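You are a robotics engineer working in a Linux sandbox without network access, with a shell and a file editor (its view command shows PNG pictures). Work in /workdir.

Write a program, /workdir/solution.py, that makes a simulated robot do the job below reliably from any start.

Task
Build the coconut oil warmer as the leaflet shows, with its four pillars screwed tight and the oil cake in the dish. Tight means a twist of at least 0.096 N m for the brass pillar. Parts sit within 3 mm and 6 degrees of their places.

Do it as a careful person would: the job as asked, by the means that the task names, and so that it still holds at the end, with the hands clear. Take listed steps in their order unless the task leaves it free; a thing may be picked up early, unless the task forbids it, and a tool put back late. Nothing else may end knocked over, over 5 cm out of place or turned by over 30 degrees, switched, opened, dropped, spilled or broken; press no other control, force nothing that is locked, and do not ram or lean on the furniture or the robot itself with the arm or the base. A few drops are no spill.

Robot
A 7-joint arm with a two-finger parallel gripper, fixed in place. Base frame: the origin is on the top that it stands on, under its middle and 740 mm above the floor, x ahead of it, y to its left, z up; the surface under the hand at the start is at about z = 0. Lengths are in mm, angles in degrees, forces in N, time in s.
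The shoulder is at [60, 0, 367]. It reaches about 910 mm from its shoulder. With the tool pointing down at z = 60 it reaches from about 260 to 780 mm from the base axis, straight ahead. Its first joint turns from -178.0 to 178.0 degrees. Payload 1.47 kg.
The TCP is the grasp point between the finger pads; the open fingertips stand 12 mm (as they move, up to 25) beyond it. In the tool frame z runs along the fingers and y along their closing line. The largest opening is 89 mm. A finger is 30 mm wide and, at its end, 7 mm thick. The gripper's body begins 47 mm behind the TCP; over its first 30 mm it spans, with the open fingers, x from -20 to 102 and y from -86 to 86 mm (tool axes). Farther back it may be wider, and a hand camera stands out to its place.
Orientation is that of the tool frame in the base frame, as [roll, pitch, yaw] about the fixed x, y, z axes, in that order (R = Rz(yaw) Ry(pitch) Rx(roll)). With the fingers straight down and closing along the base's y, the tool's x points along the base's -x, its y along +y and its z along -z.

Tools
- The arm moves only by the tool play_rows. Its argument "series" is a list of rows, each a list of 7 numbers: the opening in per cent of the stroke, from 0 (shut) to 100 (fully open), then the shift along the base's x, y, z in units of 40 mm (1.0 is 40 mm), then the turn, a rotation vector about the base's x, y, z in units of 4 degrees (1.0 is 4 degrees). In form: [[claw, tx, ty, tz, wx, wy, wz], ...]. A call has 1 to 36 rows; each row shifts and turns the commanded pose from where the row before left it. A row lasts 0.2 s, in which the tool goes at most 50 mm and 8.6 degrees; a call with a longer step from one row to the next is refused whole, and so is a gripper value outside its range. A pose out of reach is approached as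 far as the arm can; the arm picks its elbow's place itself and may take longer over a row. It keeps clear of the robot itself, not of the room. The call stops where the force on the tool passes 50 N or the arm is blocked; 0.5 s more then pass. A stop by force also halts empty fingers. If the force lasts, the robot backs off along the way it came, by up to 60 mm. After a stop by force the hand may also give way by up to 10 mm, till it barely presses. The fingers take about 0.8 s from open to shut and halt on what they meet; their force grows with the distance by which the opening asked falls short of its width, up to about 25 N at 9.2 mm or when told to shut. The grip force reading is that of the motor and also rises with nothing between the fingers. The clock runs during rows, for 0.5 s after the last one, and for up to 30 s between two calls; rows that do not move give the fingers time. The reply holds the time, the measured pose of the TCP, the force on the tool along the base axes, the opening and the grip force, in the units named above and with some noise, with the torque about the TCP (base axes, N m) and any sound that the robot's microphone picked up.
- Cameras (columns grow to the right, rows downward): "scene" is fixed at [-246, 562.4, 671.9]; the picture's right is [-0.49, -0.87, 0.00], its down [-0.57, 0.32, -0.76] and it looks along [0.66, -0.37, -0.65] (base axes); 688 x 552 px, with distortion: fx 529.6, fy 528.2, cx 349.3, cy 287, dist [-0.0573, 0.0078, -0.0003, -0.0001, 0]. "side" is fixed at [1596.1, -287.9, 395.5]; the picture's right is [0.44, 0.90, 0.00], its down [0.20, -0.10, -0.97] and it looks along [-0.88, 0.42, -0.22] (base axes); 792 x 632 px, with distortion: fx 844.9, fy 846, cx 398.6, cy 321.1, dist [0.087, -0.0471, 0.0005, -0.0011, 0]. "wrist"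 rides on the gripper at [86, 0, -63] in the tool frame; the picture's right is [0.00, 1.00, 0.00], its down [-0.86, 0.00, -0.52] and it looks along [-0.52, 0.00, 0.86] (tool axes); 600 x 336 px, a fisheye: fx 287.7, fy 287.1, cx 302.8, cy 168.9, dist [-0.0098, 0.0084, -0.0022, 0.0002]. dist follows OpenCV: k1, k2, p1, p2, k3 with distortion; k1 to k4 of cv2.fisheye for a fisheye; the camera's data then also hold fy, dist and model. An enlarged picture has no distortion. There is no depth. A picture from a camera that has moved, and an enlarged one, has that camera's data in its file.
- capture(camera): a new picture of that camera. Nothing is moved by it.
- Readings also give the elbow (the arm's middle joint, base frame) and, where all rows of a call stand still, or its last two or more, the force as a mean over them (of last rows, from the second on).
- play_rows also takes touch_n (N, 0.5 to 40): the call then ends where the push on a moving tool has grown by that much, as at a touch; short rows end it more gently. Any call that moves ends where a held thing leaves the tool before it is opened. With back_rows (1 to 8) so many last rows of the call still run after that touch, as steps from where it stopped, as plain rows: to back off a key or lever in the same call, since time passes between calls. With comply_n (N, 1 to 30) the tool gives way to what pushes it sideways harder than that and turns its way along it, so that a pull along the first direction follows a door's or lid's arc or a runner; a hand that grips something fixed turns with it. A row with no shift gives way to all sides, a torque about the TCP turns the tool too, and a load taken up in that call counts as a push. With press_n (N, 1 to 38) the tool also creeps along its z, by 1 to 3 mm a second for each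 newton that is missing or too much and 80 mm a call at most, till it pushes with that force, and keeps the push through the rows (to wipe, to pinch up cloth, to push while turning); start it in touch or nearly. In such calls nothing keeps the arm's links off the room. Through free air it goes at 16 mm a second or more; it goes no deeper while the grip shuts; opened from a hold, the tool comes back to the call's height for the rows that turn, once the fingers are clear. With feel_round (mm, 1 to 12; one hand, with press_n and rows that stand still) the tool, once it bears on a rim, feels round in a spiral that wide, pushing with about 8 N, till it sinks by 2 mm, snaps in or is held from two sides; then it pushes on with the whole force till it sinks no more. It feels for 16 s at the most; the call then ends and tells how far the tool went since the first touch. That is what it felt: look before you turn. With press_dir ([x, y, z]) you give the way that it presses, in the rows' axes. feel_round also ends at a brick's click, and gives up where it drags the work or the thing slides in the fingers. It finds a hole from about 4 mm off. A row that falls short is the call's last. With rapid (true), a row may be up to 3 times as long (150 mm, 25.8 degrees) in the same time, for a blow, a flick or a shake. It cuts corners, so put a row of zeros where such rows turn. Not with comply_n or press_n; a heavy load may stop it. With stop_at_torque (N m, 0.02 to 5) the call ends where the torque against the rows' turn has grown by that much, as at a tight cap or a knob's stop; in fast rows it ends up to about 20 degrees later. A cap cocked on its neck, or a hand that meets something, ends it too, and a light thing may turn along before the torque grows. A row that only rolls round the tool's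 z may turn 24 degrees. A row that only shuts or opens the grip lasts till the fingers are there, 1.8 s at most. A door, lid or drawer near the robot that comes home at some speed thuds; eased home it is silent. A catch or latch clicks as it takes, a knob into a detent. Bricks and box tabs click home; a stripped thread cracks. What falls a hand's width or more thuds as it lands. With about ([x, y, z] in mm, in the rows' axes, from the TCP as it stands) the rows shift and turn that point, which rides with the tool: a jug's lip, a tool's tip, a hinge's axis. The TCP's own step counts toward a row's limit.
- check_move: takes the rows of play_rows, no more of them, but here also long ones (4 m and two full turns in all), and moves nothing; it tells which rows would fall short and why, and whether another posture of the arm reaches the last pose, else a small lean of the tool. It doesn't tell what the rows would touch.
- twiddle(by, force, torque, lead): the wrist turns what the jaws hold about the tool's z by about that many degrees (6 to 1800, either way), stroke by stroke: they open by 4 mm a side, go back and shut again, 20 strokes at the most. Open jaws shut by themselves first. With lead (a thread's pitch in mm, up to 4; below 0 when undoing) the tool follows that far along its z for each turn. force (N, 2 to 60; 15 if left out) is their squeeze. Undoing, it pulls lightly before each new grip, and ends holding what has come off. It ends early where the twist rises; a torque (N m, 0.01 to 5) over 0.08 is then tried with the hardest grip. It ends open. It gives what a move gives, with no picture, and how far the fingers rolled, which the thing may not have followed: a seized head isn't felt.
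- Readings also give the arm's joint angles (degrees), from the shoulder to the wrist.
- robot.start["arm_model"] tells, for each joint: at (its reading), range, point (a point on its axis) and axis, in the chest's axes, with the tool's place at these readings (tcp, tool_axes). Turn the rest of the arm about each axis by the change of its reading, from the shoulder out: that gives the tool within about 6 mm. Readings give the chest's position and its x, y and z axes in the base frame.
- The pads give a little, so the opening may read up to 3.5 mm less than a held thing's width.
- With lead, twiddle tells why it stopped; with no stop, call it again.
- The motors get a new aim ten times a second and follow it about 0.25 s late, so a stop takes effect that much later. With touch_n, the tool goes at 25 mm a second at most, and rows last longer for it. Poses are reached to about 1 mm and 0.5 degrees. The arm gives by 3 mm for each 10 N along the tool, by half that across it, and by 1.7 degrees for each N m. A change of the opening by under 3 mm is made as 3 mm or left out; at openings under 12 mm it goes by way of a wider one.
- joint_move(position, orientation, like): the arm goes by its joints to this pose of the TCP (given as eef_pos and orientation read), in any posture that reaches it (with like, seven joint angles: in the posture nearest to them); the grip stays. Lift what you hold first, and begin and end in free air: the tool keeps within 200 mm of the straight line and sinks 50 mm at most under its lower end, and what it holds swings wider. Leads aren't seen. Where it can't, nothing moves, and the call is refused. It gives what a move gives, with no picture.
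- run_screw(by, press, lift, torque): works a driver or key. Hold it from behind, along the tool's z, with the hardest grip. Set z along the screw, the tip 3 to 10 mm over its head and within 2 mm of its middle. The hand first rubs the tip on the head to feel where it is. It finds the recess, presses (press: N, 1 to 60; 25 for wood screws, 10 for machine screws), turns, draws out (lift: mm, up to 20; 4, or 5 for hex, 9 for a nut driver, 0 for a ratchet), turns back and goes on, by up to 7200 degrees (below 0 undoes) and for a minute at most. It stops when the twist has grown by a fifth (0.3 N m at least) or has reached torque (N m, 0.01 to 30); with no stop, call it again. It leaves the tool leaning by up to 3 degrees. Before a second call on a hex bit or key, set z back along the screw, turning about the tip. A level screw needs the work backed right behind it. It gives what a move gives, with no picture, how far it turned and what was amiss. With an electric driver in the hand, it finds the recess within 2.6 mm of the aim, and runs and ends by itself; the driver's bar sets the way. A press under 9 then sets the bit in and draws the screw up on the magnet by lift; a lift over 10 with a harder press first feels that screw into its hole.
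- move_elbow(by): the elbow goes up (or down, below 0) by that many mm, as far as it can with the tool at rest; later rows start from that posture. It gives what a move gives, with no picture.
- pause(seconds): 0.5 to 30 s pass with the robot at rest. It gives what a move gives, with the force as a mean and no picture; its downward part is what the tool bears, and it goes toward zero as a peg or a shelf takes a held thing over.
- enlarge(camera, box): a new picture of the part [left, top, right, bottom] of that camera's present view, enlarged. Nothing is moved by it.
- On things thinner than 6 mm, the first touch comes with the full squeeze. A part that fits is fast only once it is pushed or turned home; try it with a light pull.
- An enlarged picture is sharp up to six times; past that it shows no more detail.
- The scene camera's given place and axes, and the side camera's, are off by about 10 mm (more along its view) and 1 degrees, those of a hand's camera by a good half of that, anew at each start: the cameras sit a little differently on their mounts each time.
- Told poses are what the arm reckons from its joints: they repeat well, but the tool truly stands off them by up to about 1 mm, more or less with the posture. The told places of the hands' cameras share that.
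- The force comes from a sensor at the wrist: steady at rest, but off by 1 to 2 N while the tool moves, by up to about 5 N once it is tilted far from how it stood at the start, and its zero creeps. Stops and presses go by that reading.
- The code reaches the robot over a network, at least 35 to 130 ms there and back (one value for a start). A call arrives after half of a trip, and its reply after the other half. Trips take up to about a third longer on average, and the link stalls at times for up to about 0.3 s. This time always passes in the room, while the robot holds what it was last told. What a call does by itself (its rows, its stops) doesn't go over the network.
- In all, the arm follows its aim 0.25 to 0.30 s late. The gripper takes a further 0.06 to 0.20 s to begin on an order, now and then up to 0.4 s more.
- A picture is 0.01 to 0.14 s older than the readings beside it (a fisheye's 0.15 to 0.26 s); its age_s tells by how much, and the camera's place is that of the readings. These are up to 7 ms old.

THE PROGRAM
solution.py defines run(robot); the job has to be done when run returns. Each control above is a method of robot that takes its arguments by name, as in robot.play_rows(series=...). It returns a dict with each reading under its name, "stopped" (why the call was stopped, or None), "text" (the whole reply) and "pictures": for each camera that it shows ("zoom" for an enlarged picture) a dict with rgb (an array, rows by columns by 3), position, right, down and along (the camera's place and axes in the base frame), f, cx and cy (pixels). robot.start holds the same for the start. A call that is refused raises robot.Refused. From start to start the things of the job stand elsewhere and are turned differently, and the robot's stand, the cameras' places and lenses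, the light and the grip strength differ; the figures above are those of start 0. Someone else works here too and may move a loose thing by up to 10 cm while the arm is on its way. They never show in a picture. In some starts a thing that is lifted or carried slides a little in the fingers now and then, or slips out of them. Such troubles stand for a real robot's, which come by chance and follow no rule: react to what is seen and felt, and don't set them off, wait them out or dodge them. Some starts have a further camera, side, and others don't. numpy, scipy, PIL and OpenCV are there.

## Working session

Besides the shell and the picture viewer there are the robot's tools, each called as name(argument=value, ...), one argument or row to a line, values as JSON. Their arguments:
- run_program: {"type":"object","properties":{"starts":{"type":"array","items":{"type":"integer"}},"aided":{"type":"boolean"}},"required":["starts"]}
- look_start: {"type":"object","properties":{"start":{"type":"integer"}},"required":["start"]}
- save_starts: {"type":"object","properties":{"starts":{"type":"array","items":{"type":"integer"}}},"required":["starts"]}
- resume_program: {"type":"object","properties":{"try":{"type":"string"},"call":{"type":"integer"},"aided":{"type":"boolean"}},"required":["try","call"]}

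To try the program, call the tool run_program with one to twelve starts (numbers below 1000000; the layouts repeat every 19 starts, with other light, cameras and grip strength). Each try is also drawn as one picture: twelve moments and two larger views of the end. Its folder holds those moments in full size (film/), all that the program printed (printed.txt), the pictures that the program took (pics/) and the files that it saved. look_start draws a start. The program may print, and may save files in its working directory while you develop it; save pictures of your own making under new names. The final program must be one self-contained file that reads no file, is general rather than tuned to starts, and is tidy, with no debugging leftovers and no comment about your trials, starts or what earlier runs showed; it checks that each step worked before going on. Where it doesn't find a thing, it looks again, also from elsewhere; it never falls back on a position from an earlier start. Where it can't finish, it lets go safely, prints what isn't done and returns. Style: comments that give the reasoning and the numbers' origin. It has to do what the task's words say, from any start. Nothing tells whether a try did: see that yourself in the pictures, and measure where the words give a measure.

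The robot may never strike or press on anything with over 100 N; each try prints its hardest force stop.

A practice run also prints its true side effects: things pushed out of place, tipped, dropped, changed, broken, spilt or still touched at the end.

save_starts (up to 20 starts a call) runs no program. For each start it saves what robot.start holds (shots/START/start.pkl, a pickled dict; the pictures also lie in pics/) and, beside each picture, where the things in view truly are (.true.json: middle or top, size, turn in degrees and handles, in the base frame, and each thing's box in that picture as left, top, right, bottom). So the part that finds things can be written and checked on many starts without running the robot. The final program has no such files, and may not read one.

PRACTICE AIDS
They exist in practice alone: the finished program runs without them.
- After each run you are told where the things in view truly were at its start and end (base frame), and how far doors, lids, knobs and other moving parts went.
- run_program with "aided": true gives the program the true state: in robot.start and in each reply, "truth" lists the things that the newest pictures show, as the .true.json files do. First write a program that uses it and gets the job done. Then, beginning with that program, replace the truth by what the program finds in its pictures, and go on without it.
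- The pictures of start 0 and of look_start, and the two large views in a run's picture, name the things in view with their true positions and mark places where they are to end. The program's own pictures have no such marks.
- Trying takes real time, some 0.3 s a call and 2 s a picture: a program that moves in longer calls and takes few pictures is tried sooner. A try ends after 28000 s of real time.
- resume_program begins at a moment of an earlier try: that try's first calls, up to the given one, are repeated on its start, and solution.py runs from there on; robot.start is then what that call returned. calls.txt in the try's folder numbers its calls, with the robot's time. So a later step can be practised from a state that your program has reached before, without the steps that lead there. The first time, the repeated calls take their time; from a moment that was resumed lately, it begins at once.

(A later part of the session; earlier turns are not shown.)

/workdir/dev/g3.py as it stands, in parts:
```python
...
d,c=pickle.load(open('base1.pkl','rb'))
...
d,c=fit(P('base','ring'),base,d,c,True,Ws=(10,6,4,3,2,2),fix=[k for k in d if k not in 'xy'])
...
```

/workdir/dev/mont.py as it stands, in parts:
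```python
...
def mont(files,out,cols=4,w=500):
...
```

```bash
cd /workdir; ls; ls dev runs shots v | head -150; cat dev/lib0.py; cat dev/geo.py; cat dev/tr.py
```

```text
dev
kin0.py
pics
runs
shots
solution.py
start0
v
dev:
base0.pkl
base1.pkl
base2.pkl
c1.py
e1.py
e2.py
e3.py
e4.py
g1.py
g2.py
g3.py
g4.py
geo.py
lib0.py
mont.py
tr.py

runs:
002_start0
003_start3
004_start0
005_start0
006_start0
007_start2
007_start3
007_start4
007_start5
007_start6
007_start7

shots:
0
10
11
12
13
14
15
16
17
18
2
3
4
5
6
7
8
9

v:
a.png
b.png
leaf.png
scenes0.png
scenes1.png
scenes2.png
import numpy as np, cv2, time, pickle
from scipy.spatial.transform import Rotation as Rot
np.set_printoptions(precision=2,suppress=True,linewidth=150)
def tool_R(yaw, tilt=0., tilt_dir=0.):
    """yaw: heading of tool x (camera side); fingers lean by tilt toward heading tilt_dir"""
    R=Rot.from_euler('xyz',[180,0,yaw],degrees=True)
    a=np.radians(tilt_dir)
    return Rot.from_rotvec(np.radians(tilt)*np.array([np.sin(a),-np.cos(a),0]))*R
class Arm:
    def __init__(s,robot):
        s.r=robot; s.last=robot.start; s.claw=100
    @property
    def p(s): return np.array(s.last['eef_pos'])
    @property
    def R(s): return Rot.from_euler('xyz',s.last['orientation'],degrees=True)
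    def call(s,name,show=True,**k):
        t=time.time(); r=getattr(s.r,name)(**k)
        if 'eef_pos' in r: s.last=r
        if show:
            txt=' | '.join(l for l in r['text'].split('\n') if not l.startswith(('chest','elbow')))
            print(f'[{name} {time.time()-t:.1f}s {list(r.get("pictures",{}))}]',txt)
        return r
    def rows(s,p,R=None,step=40,claw=None,n=None):
        if claw is not None: s.claw=claw
        d=np.array(p,float)-s.p; w=np.zeros(3) if R is None else np.degrees((R*s.R.inv()).as_rotvec())
        n=n or int(max(1,np.ceil(np.linalg.norm(d)/step),np.ceil(np.linalg.norm(w)/8)))
        return [[s.claw,*(d/n/40).tolist(),*(w/n/4).tolist()]]*n
    def move(s,p,R=None,step=40,claw=None,show=True,**k):
        rows=s.rows(p,R,step,claw)
        for i in range(0,len(rows),36): r=s.call('play_rows',show,series=rows[i:i+36],**k)
        return r
    def grip(s,claw,n=1):
        s.claw=claw; return s.call('play_rows',series=[[claw,0,0,0,0,0,0]]*n)
    def jm(s,p,R,like=None):
        k={} if like is None else dict(like=like)
        return s.call('joint_move',position=[float(x) for x in p],orientation=R.as_euler('xyz',degrees=True).tolist(),**k)
    def zoom_at(s,cam,X,size):
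        c=s.r.start['pictures'][cam] if cam!='wrist' else s.call('capture',False,camera='wrist')['pictures']['wrist']
        u=proj(c,np.array([X],float))[0]; d=np.linalg.norm(np.array(X)-c['position']); h=size/2*c['f']/d
        return s.call('enlarge',camera=cam,box=[float(u[0]-h),float(u[1]-h),float(u[0]+h),float(u[1]+h)])['pictures']['zoom']
def proj(c,X):
    v=(X-c['position'])@np.array([c['right'],c['down'],c['along']]).T
    x=v[:,:2]/v[:,2:]; r=np.linalg.norm(x,axis=1,keepdims=True)+1e-12
    if c.get('model')=='fisheye':
        t=np.arctan(r);k=c['dist']; x=x/r*t*(1+k[0]*t**2+k[1]*t**4+k[2]*t**6+k[3]*t**8)
    elif 'dist' in c:
        k=c['dist']; x=x*(1+k[0]*r**2+k[1]*r**4)
    return x*[c['f'],c.get('fy',c['f'])]+[c['cx'],c['cy']]
import numpy as np, cv2, pickle, sys
from scipy.optimize import least_squares
from scipy.spatial.transform import Rotation as Rot
from scipy.ndimage import map_coordinates
sys.path.insert(0,'/workdir/dev'); from mont import mont
np.set_printoptions(precision=2,suppress=True,linewidth=170)
def cam(p,cal):
    A=np.array([p['right'],p['down'],p['along']]); U,_,V=np.linalg.svd(A); A=U@V
    return p['position']+cal[:3]@A, Rot.from_rotvec(np.radians(cal[3:6])).as_matrix()@A
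def proj(p,cal,X):
    C,A=cam(p,cal); v=(X-C)@A.T
    return v[:,:2]/v[:,2:]*p['f']*(1+(cal[6]/100 if len(cal)>6 else 0))+[p['cx'],p['cy']]
def circ(x,y,z,r,a): return np.stack([x+r*np.cos(a),y+r*np.sin(a),z+0*a],1), np.stack([-np.sin(a),np.cos(a),0*a],1)
def full(x,y,z,r,n=48): return circ(x,y,z,r,np.linspace(0,2*np.pi,n,endpoint=False))
def arc(x,y,z,r,C,far=False,n=20,span=65):
    a=np.arctan2(C[1]-y,C[0]-x)+np.pi*far; return circ(x,y,z,r,a+np.radians(np.linspace(-span,span,n)))
def line(a,b,n=24):
    a,b=np.array(a,float),np.array(b,float); t=np.linspace(.06,.94,n)[:,None]; return a+(b-a)*t, np.tile((b-a)/np.linalg.norm(b-a),(n,1))
def sides(x,y,z0,z1,r,C,n=6):
    d=np.hypot(C[0]-x,C[1]-y); a=np.arctan2(C[1]-y,C[0]-x); o=np.arccos(min(1,r/d))
    return [line([x+r*np.cos(b),y+r*np.sin(b),z0],[x+r*np.cos(b),y+r*np.sin(b),z1],n) for b in (a+o,a-o)]
def search(p,cal,P,T,W):
    u=proj(p,cal,P); t=proj(p,cal,P+.1*T)-u; t/=np.linalg.norm(t,axis=1,keepdims=True); n=t[:,::-1]*[1,-1]
    s=np.arange(-W-1,W+1.01,.5); im=p.setdefault('sm',cv2.GaussianBlur(p['rgb'].astype(np.float32),(0,0),.7))
    q=(u[:,None]+s[None,:,None]*n[:,None]).astype(np.float32)
    pr=sum(cv2.remap(im,(q+k*t[:,None]).astype(np.float32),None,cv2.INTER_LINEAR,borderMode=cv2.BORDER_REPLICATE) for k in (-1.5,0,1.5))/3
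    g=np.linalg.norm(pr[:,2:]-pr[:,:-2],axis=2); s=s[1:-1]
    pk=(g[:,1:-1]>=g[:,2:])&(g[:,1:-1]>g[:,:-2]); sc=np.sqrt(g[:,1:-1])*pk*np.exp(-.5*(s[1:-1]/W*1.2)**2)
    i=sc.argmax(1)+1; k=np.arange(len(i)); a,b,c=g[k,i-1],g[k,i],g[k,i+1]
    o=s[i]+.25*(a-c)/np.minimum(a-2*b+c,-1e-6); ok=(b>2.5)&(sc.max(1)>0)&(u>3).all(1)&(u<np.array(p['rgb'].shape[1::-1])-4).all(1)
    return u+o[:,None]*n,n,ok
def fit(pics,model,x0,cal,freecal=False,Ws=(14,10,6,4,3,2),out=None,fix=()):
    names=[k for k in x0 if k not in fix]; x=np.array([x0[k] for k in names]+(list(cal) if freecal else []),float)
    def un(x): return {**x0,**dict(zip(names,x))},(x[len(names):] if freecal else cal)
    def pts(p,d,c):
        m=model(d,cam(p,cal)[0]); return np.vstack([a for a,b in m]),np.vstack([b for a,b in m])
    for W in Ws:
        d,c=un(x); obs=[search(p,c,*pts(p,d,c),W) for p in pics]
        def res(x):
            d,c=un(x); return np.concatenate([((proj(p,c,pts(p,d,c)[0])-u)*n).sum(1)[ok] for p,(u,n,ok) in zip(pics,obs)])
        r=least_squares(lambda y:np.r_[res(y),.02*(y-x)],x,loss='cauchy',f_scale=max(.4,W/5)); x=r.x
    d,c=un(x); print({k:round(float(v),2) for k,v in d.items()},c,'med',np.median(abs(r.fun)).round(2))
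    if out:
        ims=[]
        for p in pics:
            im=cv2.resize(p['rgb'][...,::-1],None,fx=2,fy=2,interpolation=cv2.INTER_CUBIC)
            for u in proj(p,c,pts(p,d,c)[0]): cv2.circle(im,(int((u[0]*2+.5)*16),int((u[1]*2+.5)*16)),24,(255,0,255),-1,cv2.LINE_AA,4)
            ims.append(im)
        out.extend(ims)
    return d,c
def place(m,d):
    R=Rot.from_euler('z',d.get('yaw',0),degrees=True).as_matrix(); return [(a@R.T+[d['x'],d['y'],0],b@R.T) for a,b in m]
def local(C,d): return Rot.from_euler('z',-d.get('yaw',0),degrees=True).apply(C-[d['x'],d['y'],0])
import json,glob,pickle,numpy as np
def truth(s):
    T={}
    for f in glob.glob(f'/workdir/shots/{s}/pics/*.true.json'):
        for t in json.load(open(f))['things']: T[(t['name'],tuple(t['centre']))]=t
    return list(T.values())
def start(s): return pickle.load(open(f'/workdir/shots/{s}/start.pkl','rb'))
S=[0]+list(range(2,19))
```

```bash
cd /workdir; cat dev/e4.py; cat dev/g4.py; cat shots/0/pics/000_scene.true.json | head -80
```

```text
def RR(yaw,tilt): return Rot.from_euler('xyz',[180,-tilt,yaw],degrees=True)
def run(robot):
    a=Arm(robot); D=[]; f=open('log.txt','w')
    az=lambda p:np.degrees(np.arctan2(p[1],p[0]-60))
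    W=robot.start['pictures']['wrist']; R0=a.R; Ct=R0.inv().apply(W['position']-a.p); Ca=R0.inv().apply([W['right'],W['down'],W['along']])
    st={'yaw':180+360*round((az(a.p)-a.last['joint angles'][6]-180)/360),'tilt':0}
    def go(p,yaw,tilt):
        p=np.array(p,float); p0=a.p; R=a.R; n=int(max(np.linalg.norm(p-p0)/45,np.hypot(yaw-st['yaw'],tilt-st['tilt'])/8))+1; rows=[]
        for i in range(1,n+1):
            Q=RR(st['yaw']+(yaw-st['yaw'])*i/n,st['tilt']+(tilt-st['tilt'])*i/n)
            rows.append([100,*((p-p0)/n/40).tolist(),*(np.degrees((Q*R.inv()).as_rotvec())/4).tolist()]); R=Q
        for i in range(0,n,36): r=a.call('play_rows',False,series=rows[i:i+36])
        st.update(yaw=yaw,tilt=tilt); print(p.round(1),round(yaw,1),tilt,r['eef_pos'],r['orientation'],r['joint angles'],r['stopped'],file=f,flush=True)
    def keep(name,pic): D.append(dict(name=name,pic=pic,last={k:v for k,v in a.last.items() if k!='pictures'}))
    def wide(name):
        time.sleep(.4); r=a.call('capture',False,camera='wrist'); keep(name,r['pictures']['wrist']); return r
    def zoom(name,X,size):
        time.sleep(.4)
        c=dict(W); c['position']=a.p+a.R.apply(Ct); c['right'],c['down'],c['along']=a.R.apply(Ca)
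        u=proj(c,np.array([X],float))[0]; d=np.linalg.norm(np.array(X)-c['position']); h=size/2*c['f']/d
        box=[float(max(u[0]-h,0)),float(max(u[1]-h,0)),float(min(u[0]+h,600)),float(min(u[1]+h,336))]
        keep(name,a.call('enlarge',False,camera='wrist',box=box)['pictures']['zoom'])
    c=robot.start['pictures']['scene']; h=c['position']-c['along']*c['position'][2]/c['along'][2]; A=az(h); e=np.array([np.cos(np.radians(A)),np.sin(np.radians(A)),0]); s=np.array([-e[1],e[0],0])
    go([a.p[0],a.p[1],400],st['yaw'],0)
    go([60,0,400]+e*400,st['yaw'],0)
    go([60,0,400]+e*400,A,0)
    if abs(a.last['joint angles'][2])>15:
        r=a.call('move_elbow',False,by=200); print('elbow',r['text'].replace('\n',' '),file=f)
    go([60,0,420]+e*260,A,31); wide('survey')
    go([60,0,420]+e*560,A,31); r=wide('survey')
    keep('scene',a.call('capture',False,camera='scene')['pictures']['scene'])
    B=[np.array(t['centre']) for t in robot.start['truth'] if t['name']=='slate base'][0]*[1,1,0]; A=az(B); e=np.array([np.cos(np.radians(A)),np.sin(np.radians(A)),0]); s=np.array([-e[1],e[0],0])
    for d,z,y in ((s*90,270,0),(-s*90,270,0),(0*s,170,-115),(0*s,170,0),(0*s,170,115)):
        go(B+d+[0,0,z],A+y,0); zoom('cal',B+[0,0,19],250)
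    pickle.dump(D,open('survey.pkl','wb'))
from tr import *; from lib0 import *; from mont import mont
ims=[]
for s in S:
    d=start(s); c=d['pictures']['scene']; h=c['position']-c['along']*c['position'][2]/c['along'][2]
    T={t['name']:t for t in truth(s)}; b=T['slate base']['centre']
    o=''
    if 'leaflet' in T:
        L=T['leaflet']; a=np.radians(L['yaw']); n=np.array([np.sin(a),-np.cos(a)]); f=lambda p:round(float((np.array(p[:2])-L['centre'][:2])@n))
        o=f"front-of-leaflet-centre: aim {f(h)} slate {f(b)} start {f(d['eef_pos'])} shoulder {f([60,0])}"
    print(s,h[:2].round(),b[:2],o)
    if s in (0,2,5,6,9,17):
        # top view on the stand's top, z=100
        X,Y=np.meshgrid(np.arange(-200,300,1.),np.arange(300,-200,-1.)); u=proj(c,np.stack([X,Y,0*X+100],-1).reshape(-1,3)).reshape(500,500,2).astype(np.float32)
        im=cv2.remap(np.ascontiguousarray(c['rgb'][...,::-1]),u,None,cv2.INTER_LINEAR); im=(255*(im/255.)**.6).astype(np.uint8)
        for k in range(0,500,50): im[k,::3]=(0,0,255); im[::3,k]=(0,0,255)
        cv2.circle(im,(260,300),4,(0,255,0),-1); ims.append(im)
mont(ims,'../v/a.png',3,500)
{"time_s": 0.0, "things": [{"name": "slate base", "centre": [425.0, 219.0, 23.0], "size": [210.0, 150.0, 46.0], "yaw": -92.0, "tilt": 0, "foot_top_z": [0.0, 46.0], "box": [254, 258, 387, 343]}, {"name": "candle cup", "centre": [275.0, 182.0, 7.0], "size": [43.0, 43.0, 14.0], "yaw": 93.0, "tilt": 0, "foot_top_z": [0.0, 14.0], "box": [365, 330, 390, 353]}, {"name": "tealight", "centre": [553.0, 68.0, 9.0], "size": [37.0, 36.0, 18.0], "yaw": 138.0, "tilt": 0, "foot_top_z": [0.0, 18.0], "box": [345, 234, 362, 250]}, {"name": "glass chimney", "centre": [842.0, 289.0, 28.0], "size": [58.0, 57.0, 56.0], "yaw": 140.0, "tilt": 0, "foot_top_z": [0.0, 56.0], "box":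 [197, 182, 225, 216]}, {"name": "top plate", "centre": [632.0, 302.0, 16.0], "size": [118.0, 118.0, 8.0], "yaw": 3.0, "tilt": 0, "foot_top_z": [12.0, 20.0], "box": [202, 228, 276, 277]}, {"name": "teal dish", "centre": [268.0, -6.0, 21.0], "size": [58.0, 58.0, 42.0], "yaw": 129.0, "tilt": 0, "foot_top_z": [0.0, 42.0], "box": [448, 285, 481, 319]}, {"name": "coconut oil cake", "centre": [43.0, 372.0, 9.0], "size": [40.0, 40.0, 18.0], "yaw": -141.0, "tilt": 0, "foot_top_z": [0.0, 18.0], "box": [335, 483, 365, 516]}, {"name": "teal lid", "centre": [707.0, 434.0, 15.0], "size": [58.0, 58.0, 29.0], "yaw": -36.0, "tilt": 0, "foot_top_z": [0.0, 29.0], "box": [154, 244, 182, 263]}, {"name": "round brush", "centre": [180.0, 341.0, 69.0], "size": [16.0, 16.0, 128.0], "yaw": 19.0, "tilt": 0, "foot_top_z": [5.0, 133.0], "box": [315, 360, 328, 416]}, {"name": "oil dipper", "centre": [233.0, 359.0, 63.0], "size": [20.0, 20.0, 115.0], "yaw": 19.0, "tilt": 0, "foot_top_z": [5.0, 120.0], "box": [287, 345, 301, 395]}, {"name": "brass pillar", "centre": [144.0, 270.0, 50.0], "size": [18.0, 18.0, 89.0], "yaw": 19.0, "tilt": 0, "foot_top_z": [5.0, 94.0], "box": [369, 377, 383, 415]}, {"name": "brass pillar", "centre": [197.0, 288.0, 50.0], "size": [18.0, 18.0, 89.0], "yaw": 19.0, "tilt": 0, "foot_top_z": [5.0, 94.0], "box": [341, 357, 354, 395]}, {"name": "brass pillar", "centre": [251.0, 306.0, 50.0], "size": [18.0, 18.0, 89.0], "yaw": 19.0, "tilt": 0, "foot_top_z": [5.0, 94.0], "box": [315, 339, 327, 375]}, {"name": "brass pillar", "centre": [127.0, 323.0, 50.0], "size": [18.0, 18.0, 89.0], "yaw": 19.0, "tilt": 0, "foot_top_z": [5.0, 94.0], "box": [344, 401, 358, 438]}, {"name": "plate rest", "centre": [632.0, 302.0, 6.0], "size": [76.0, 128.0, 12.0], "yaw": 3.0, "tilt": 0, "foot_top_z":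 [0.0, 12.0], "box": [203, 236, 261, 277]}, {"name": "leaflet", "centre": [336.0, 528.0, 133.0], "size": [420.0, 193.0, 265.0], "yaw": 2.0, "tilt": 0, "foot_top_z": [0.0, 265.0], "box": [59, 202, 288, 540]}]}
```

View /workdir/start0/pics/000_scene.png

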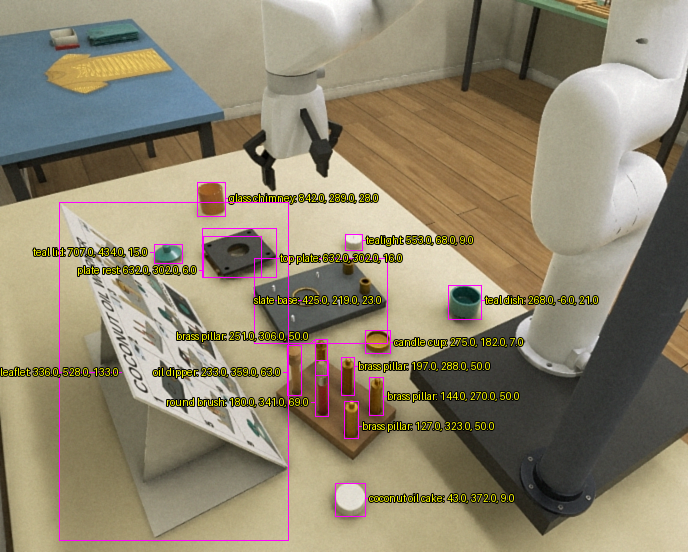

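```bash
cd /workdir/dev; cat > s1.py <<'E'
import pickle,cv2,numpy as np
from mont import mont
ims=[]
for s in range(2,8):
    D=pickle.load(open(f'../runs/007_start{s}/survey.pkl','rb'))
    ims+= [d['pic']['rgb'][...,::-1] for d in D if d['name']=='survey']
mont(ims,'../v/a.png',3,600)
E
python3 s1.py; cat g2.py g3.py; cat mont.py; cat ../kin0.py
```

```text
exec(open('g1.py').read().split("x0=")[0])
d,c=pickle.load(open('base0.pkl','rb'))
d.update(rx=-28,sx=80,sy=36,sz=42,px=47,py=47)
d,c=fit(P('base','ring'),base,d,c,False,Ws=(8,6,4,3),fix=['x','y','yaw','a','b','h','z0','st','pr'])
d,c=fit(P('base','ring'),base,d,c,True,Ws=(3,2,2),fix=['st','h'])
out=[None]
d2,c2=fit(P('base','ring'),base,d,np.r_[c,0],True,Ws=(2,2),fix=['st','h'])
pickle.dump((d,c),open('base1.pkl','wb'))
def dish(d,C):
    x,y=d['x'],d['y']; return [arc(x,y,d['h'],d['r'],C,True,span=90),arc(x,y,d['h'],d['ri'],C,span=80),arc(x,y,d['z0'],d['r0'],C)]+sides(x,y,d['z0']+3,d['h']-3,d['r0'],C)
fit(P('dish'),dish,dict(x=268,y=-6,h=41.5,r=29,ri=25,z0=10,r0=29),c,out=out)
fit(P('cup'),dish,dict(x=275,y=182,h=14,r=21.5,ri=19.5,z0=0,r0=21.5),c,out=out)
fit(P('chimney'),dish,dict(x=842,y=289,h=56,r=29,ri=26.5,z0=0,r0=29),c,out=out,Ws=(6,4,3))
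def disc(d,C):
    x,y=d['x'],d['y']; return [arc(x,y,d['h'],d['r'],C,True,span=90),arc(x,y,d['h1'],d['r1'],C,span=70)]
fit(P('cake'),disc,dict(x=43,y=372,h=17,r=20,h1=18,r1=19),c,out=out,Ws=(10,6,4,3),fix=['h1'])
fit(P('tealight'),disc,dict(x=553,y=68,h=17.5,r=17.5,h1=18,r1=17.5),c,out=out,Ws=(10,6,4,3),fix=['h1'])
def lid(d,C):
    x,y=d['x'],d['y']; return [arc(x,y,d['h'],d['r'],C,True,span=85),arc(x,y,d['h1'],d['r'],C,span=70),arc(x,y,d['hk'],d['rk'],C,True)]
fit(P('lid'),lid,dict(x=707,y=434,h=8,r=29,h1=6,hk=28,rk=8),c,out=out,Ws=(10,6,4,3))
def plate(d,C):
    C=local(C,d); a,h=d['a'],d['h']; b=a; m=[]
    for p,q in (((a,b),(-a,b)),((-a,b),(-a,-b)),((-a,-b),(a,-b)),((a,-b),(a,b))):
        nrm=np.array([q[1]-p[1],p[0]-q[0]]); z=h if nrm@(C[:2]-p)<0 else d['z0']
        m.append(line([*p,z],[*q,z]))
    m+=[arc(0,0,h,d['r'],C),arc(0,0,d['z0'],d['r'],C,True)]
    for s in (1,-1):
        for t in (1,-1): m+=[arc(s*d['p'],t*d['p'],h,d['pr'],C,n=8)]
    return place(m,d)
fit(P('plate'),plate,dict(x=632,y=302,yaw=3,a=59,h=20,z0=12,r=23,p=47,pr=5.5),c,out=out,Ws=(6,4,3))
def rack(d,C):
    C=local(C,d); m=[]
    for x,y in ((-56,-28),(0,-28),(56,-28),(-56,28)):
        m+=[arc(x,y,d['h'],d['r'],C,True,n=10),arc(x,y,d['hp'],d['rp'],C,True,n=6)]+sides(x,y,30,75,d['r'],C)
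    m+=sides(0,28,30,80,d['rb'],C)+sides(56,28,30,70,d['rd'],C)+[arc(56,28,d['hd'],d['Rd'],C,True)]
    return place(m,d)
fit(P('rack'),rack,dict(x=189,y=314,yaw=19,h=83,r=9,hp=93,rp=4,rb=6.5,rd=6,hd=116,Rd=10),c,out=out,Ws=(4,3,2))
o=out[1:]
mont([o[i] for i in (0,2,5,6,8,10,12,15,16)],'../v/a.png',3,660)
exec(open('g1.py').read().split("x0=")[0])
d,c=pickle.load(open('base1.pkl','rb'))
for k in ('h','z0','rz','sz'): d[k]+=3.05
d['yaw']=-91.9; c=np.array([-5.0,-2.6,3.1,-.27,0,.75])
d,c=fit(P('base','ring'),base,d,c,True,Ws=(10,6,4,3,2,2),fix=[k for k in d if k not in 'xy'])
d,c=fit(P('base','ring'),base,d,c,True,Ws=(2,2),fix=['st','h','yaw'])
out=[None]
pickle.dump((d,c),open('base2.pkl','wb'))
def dish(d,C):
    x,y=d['x'],d['y']; return [arc(x,y,d['h'],d['r'],C,True,span=90),arc(x,y,d['h'],d['ri'],C,span=80),arc(x,y,d['z0'],d['r0'],C)]+sides(x,y,d['z0']+3,d['h']-3,d['r0'],C)
fit(P('dish'),dish,dict(x=268,y=-6,h=41.5,r=29,ri=25,z0=10,r0=29),c,out=out)
fit(P('cup'),dish,dict(x=275,y=182,h=14,r=21.5,ri=19.5,z0=0,r0=21.5),c,out=out)
fit(P('chimney'),dish,dict(x=842,y=289,h=56,r=29,ri=26.5,z0=0,r0=29),c,out=out,Ws=(6,4,3))
def disc(d,C):
    x,y=d['x'],d['y']; return [arc(x,y,d['h'],d['r'],C,True,span=90),arc(x,y,d['h1'],d['r1'],C,span=70)]
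fit(P('cake'),disc,dict(x=43,y=372,h=17,r=20,h1=18,r1=19),c,out=out,Ws=(10,6,4,3),fix=['h1'])
fit(P('tealight'),disc,dict(x=553,y=68,h=17.5,r=17.5,h1=18,r1=17.5),c,out=out,Ws=(10,6,4,3),fix=['h1'])
def lid(d,C):
    x,y=d['x'],d['y']; return [arc(x,y,d['h'],d['r'],C,True,span=85),arc(x,y,d['h1'],d['r'],C,span=70),arc(x,y,d['hk'],d['rk'],C,True)]
fit(P('lid'),lid,dict(x=707,y=434,h=8,r=29,h1=6,hk=28,rk=8),c,out=out,Ws=(10,8,6,4,3))
def plate(d,C):
    C=local(C,d); a,h=d['a'],d['h']; b=a; m=[]
    for p,q in (((a,b),(-a,b)),((-a,b),(-a,-b)),((-a,-b),(a,-b)),((a,-b),(a,b))):
        nrm=np.array([q[1]-p[1],p[0]-q[0]]); z=h if nrm@(C[:2]-p)<0 else d['z0']
        m.append(line([*p,z],[*q,z]))
    m+=[arc(0,0,h,d['r'],C),arc(0,0,d['z0'],d['r'],C,True)]
    for s in (1,-1):
        for t in (1,-1): m+=[arc(s*d['p'],t*d['p'],h,d['pr'],C,n=8)]
    return place(m,d)
fit(P('plate'),plate,dict(x=632,y=302,yaw=3,a=59,h=20,z0=12,r=23,p=46,pr=5),c,out=out,Ws=(6,4,3))
def rack(d,C):
    C=local(C,d); m=[]
    for x,y in ((-56,-28),(0,-28),(56,-28),(-56,28)):
        m+=[arc(x,y,d['h'],d['r'],C,True,n=10),arc(x,y,d['hp'],d['rp'],C,True,n=6)]+sides(x,y,30,75,d['r'],C)
    m+=sides(0,28,30,80,d['rb'],C)+sides(56,28,30,70,d['rd'],C)+[arc(56,28,d['hd'],d['Rd'],C,True)]
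    return place(m,d)
fit(P('rack'),rack,dict(x=189,y=314,yaw=19,h=83,r=9,hp=93,rp=4,rb=6.5,rd=6,hd=116,Rd=10),c,out=out,Ws=(4,3,2))
o=out[1:]
mont([o[i] for i in (0,2,5,6,8,10,12,15,16)],'../v/a.png',3,660)
import sys, cv2, numpy as np
def mont(files,out,cols=4,w=500):
    ims=[]
    for f in files:
        im=cv2.imread(f) if isinstance(f,str) else f
        im=cv2.resize(im,(w,int(im.shape[0]*w/im.shape[1])),interpolation=cv2.INTER_AREA if im.shape[1]>w else cv2.INTER_CUBIC)
        if isinstance(f,str): cv2.putText(im,f.split('/')[-1][:-4],(4,16),0,.5,(0,0,255),1)
        ims.append(im)
    h=max(i.shape[0] for i in ims)
    ims=[np.pad(i,((0,h-i.shape[0]),(0,0),(0,0))) for i in ims]
    while len(ims)%cols: ims.append(np.zeros_like(ims[0]))
    cv2.imwrite(out,np.vstack([np.hstack(ims[i:i+cols]) for i in range(0,len(ims),cols)]))
if __name__=='__main__':
    mont(sys.argv[4:],sys.argv[1],int(sys.argv[2]),int(sys.argv[3]))
import pickle, numpy as np
from scipy.spatial.transform import Rotation as Rot
np.set_printoptions(precision=3,suppress=True,linewidth=150)
for s in (0,2,9):
    d=pickle.load(open(f'shots/{s}/start.pkl','rb')); m=d['arm_model']
    P=np.array(m['point']);A=np.array(m['axis']);q=np.radians(m['at'])
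    R=np.eye(3);t=np.zeros(3)
    for i in range(7):
        p=R@P[i]+t;a=R@A[i]
        print(i,p,a)
        Q=Rot.from_rotvec(-q[i]*a/np.linalg.norm(a)).as_matrix()
        R=Q@R;t=Q@(t-p)+p
    print('tcp',R@np.array(m['tcp'])+t,'\n',(R@np.array(m['tool_axes']).T).T, m['range'])
```

View /workdir/v/a.png

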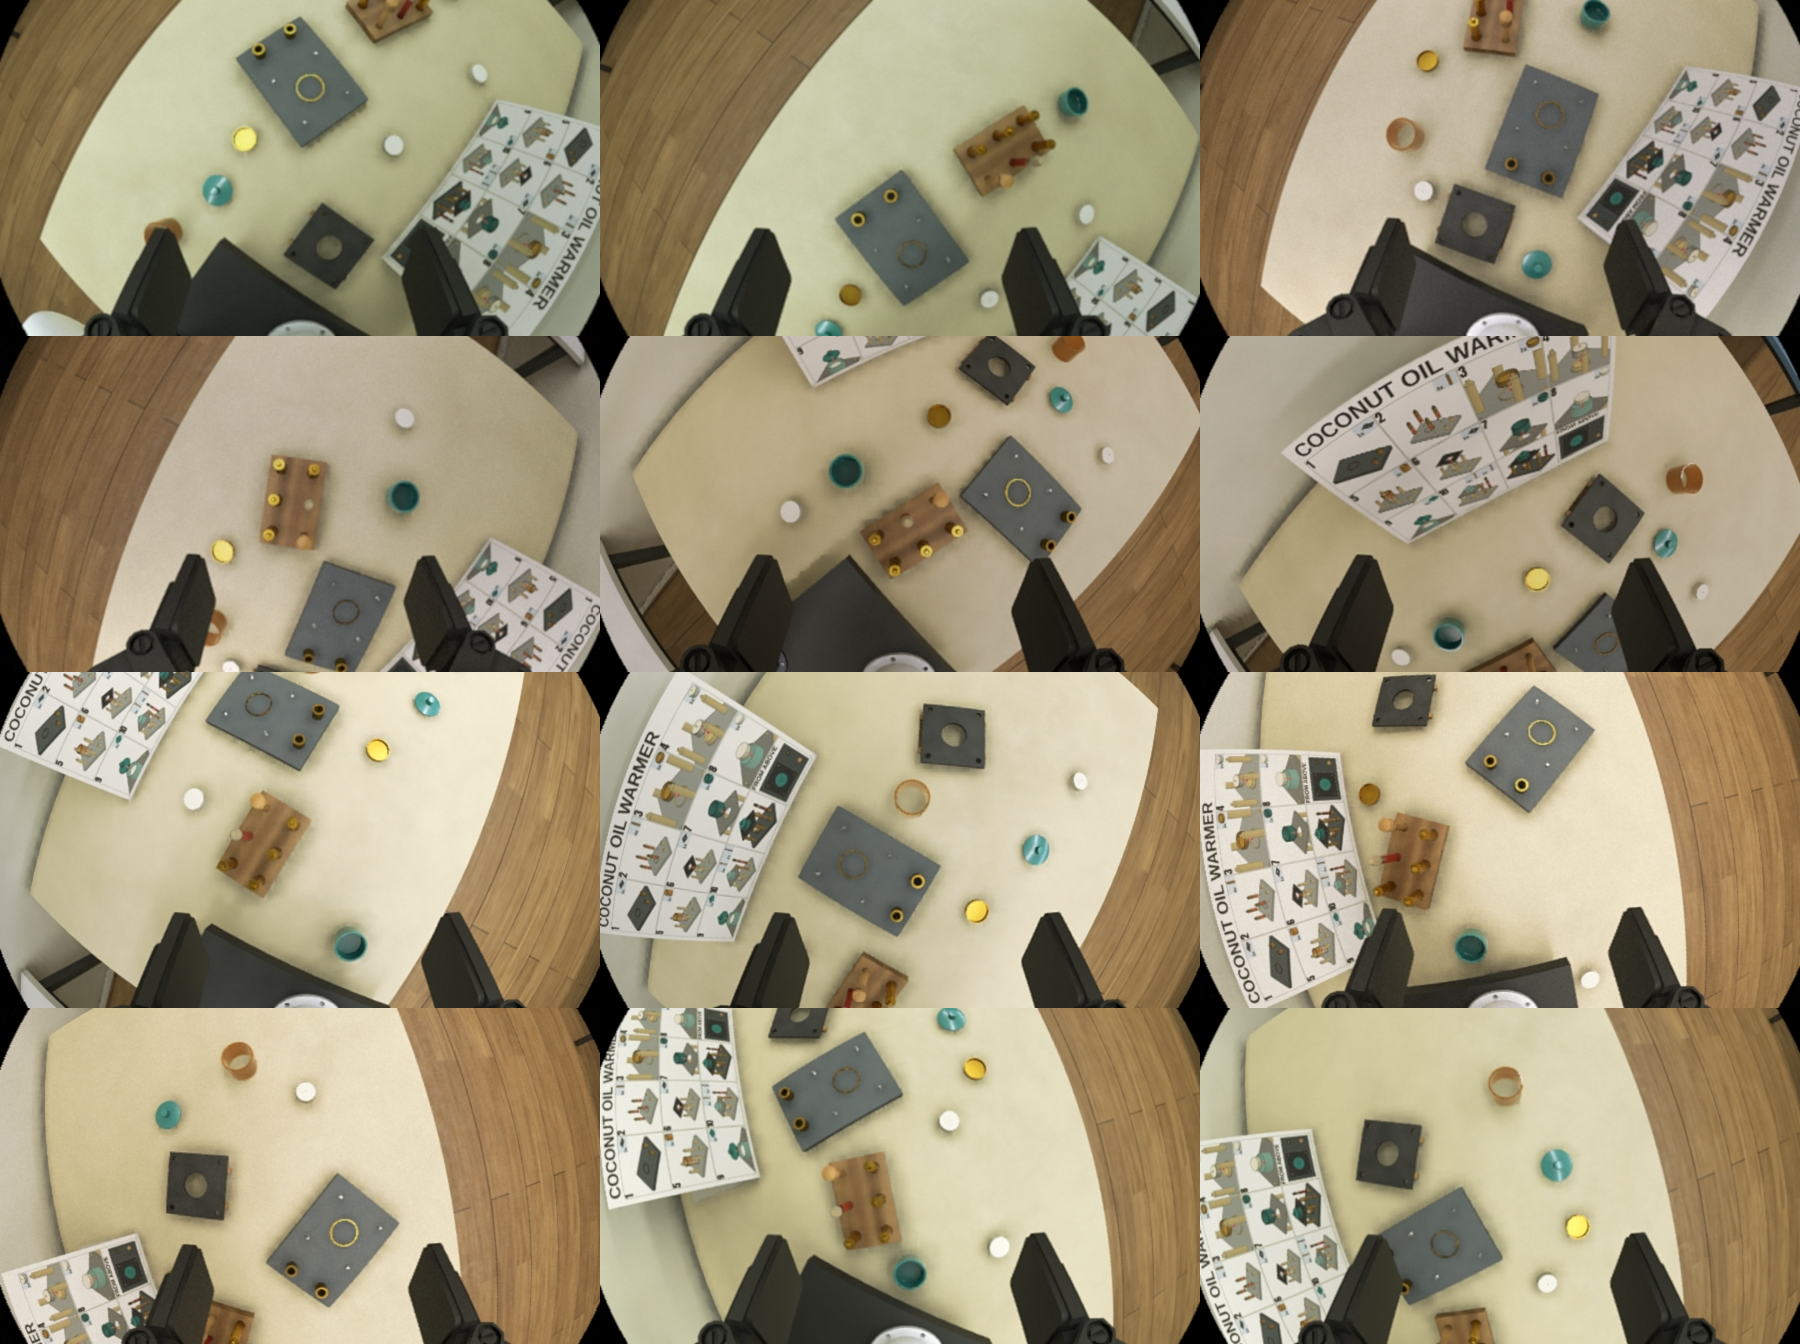

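```bash
cd /workdir/dev; cat g1.py; cat > s2.py <<'E'
import pickle,cv2,numpy as np
from mont import mont
D=pickle.load(open(f'../runs/005_start0/geo.pkl','rb'))
print([(i,d['name']) for i,d in enumerate(D)])
seen=set();ims=[]
for d in D:
    if d['name'] in seen: continue
    seen.add(d['name']); ims.append(d['pic']['rgb'][...,::-1])
mont(ims,'../v/a.png',4,450)
E
python3 s2.py; ls ../runs/006_start0/pics
```

```text
from geo import *
D=pickle.load(open('../runs/005_start0/geo.pkl','rb'))
P=lambda *n:[d['pic'] for d in D if d['name'] in n]
def base(d,C):
    C=local(C,d); a,b,h=d['a'],d['b'],d['h']; m=[]
    for p,q in (((a,b),(-a,b)),((-a,b),(-a,-b)),((-a,-b),(a,-b)),((a,-b),(a,b))):
        nrm=np.array([q[1]-p[1],p[0]-q[0]]); z=h if nrm@(C[:2]-p)<0 else d['z0']
        m.append(line([*p,z],[*q,z]))
    if d['st']>0:
        m+= [arc(d['rx'],0,d['rz'],d['ro'],C,True,span=80),arc(d['rx'],0,d['rz'],d['ri'],C,span=70)]
        for s in (1,-1): m+=[full(d['sx'],s*d['sy'],d['sz'],d['si'],16),arc(d['sx'],s*d['sy'],d['sz'],d['so'],C,True,10)]
    if d['st']>1:
        for s in (1,-1):
            for t in (1,-1): m+=sides(d['rx']+s*d['px'],t*d['py'],h+2,h+8,d['pr'],C,4)
    return place(m,d)
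x0=dict(x=425,y=219,yaw=-92,a=105,b=75,h=16,z0=1,st=0,rx=-25,rz=19,ro=25,ri=22.5,sx=82,sy=40,sz=46,si=7,so=10.5,px=48,py=48,pr=3)
out=[None]
d,c=fit(P('base'),base,x0,np.zeros(6),True,Ws=(30,20,14,10,6,3,2),fix=[k for k in x0 if k not in('x','y','yaw','h')])
d['st']=2
d,c=fit(P('base')[:6],base,d,c,False,Ws=(1,),fix=[k for k in x0 if k not in('x',)],out=out)
mont(out[1:],'../v/a.png',3,660)
pickle.dump((d,c),open('base0.pkl','wb'))
[(0, 'base'), (1, 'ring'), (2, 'base'), (3, 'ring'), (4, 'base'), (5, 'base'), (6, 'base'), (7, 'base'), (8, 'base'), (9, 'ring'), (10, 'tealight'), (11, 'tealight'), (12, 'dish'), (13, 'dish'), (14, 'cup'), (15, 'cup'), (16, 'rack'), (17, 'rack'), (18, 'cake'), (19, 'cake'), (20, 'plate'), (21, 'plate'), (22, 'plate'), (23, 'lid'), (24, 'lid'), (25, 'chimney'), (26, 'chimney')]
000_scene.json
000_scene.png
000_side.json
000_side.png
000_wrist.json
000_wrist.png
021_wrist.json
021_wrist.png
026_zoom.json
026_zoom.png
032_zoom.json
032_zoom.png
033_zoom.json
033_zoom.png
048_zoom.json
048_zoom.png
051_zoom.json
051_zoom.png
054_zoom.json
054_zoom.png
```

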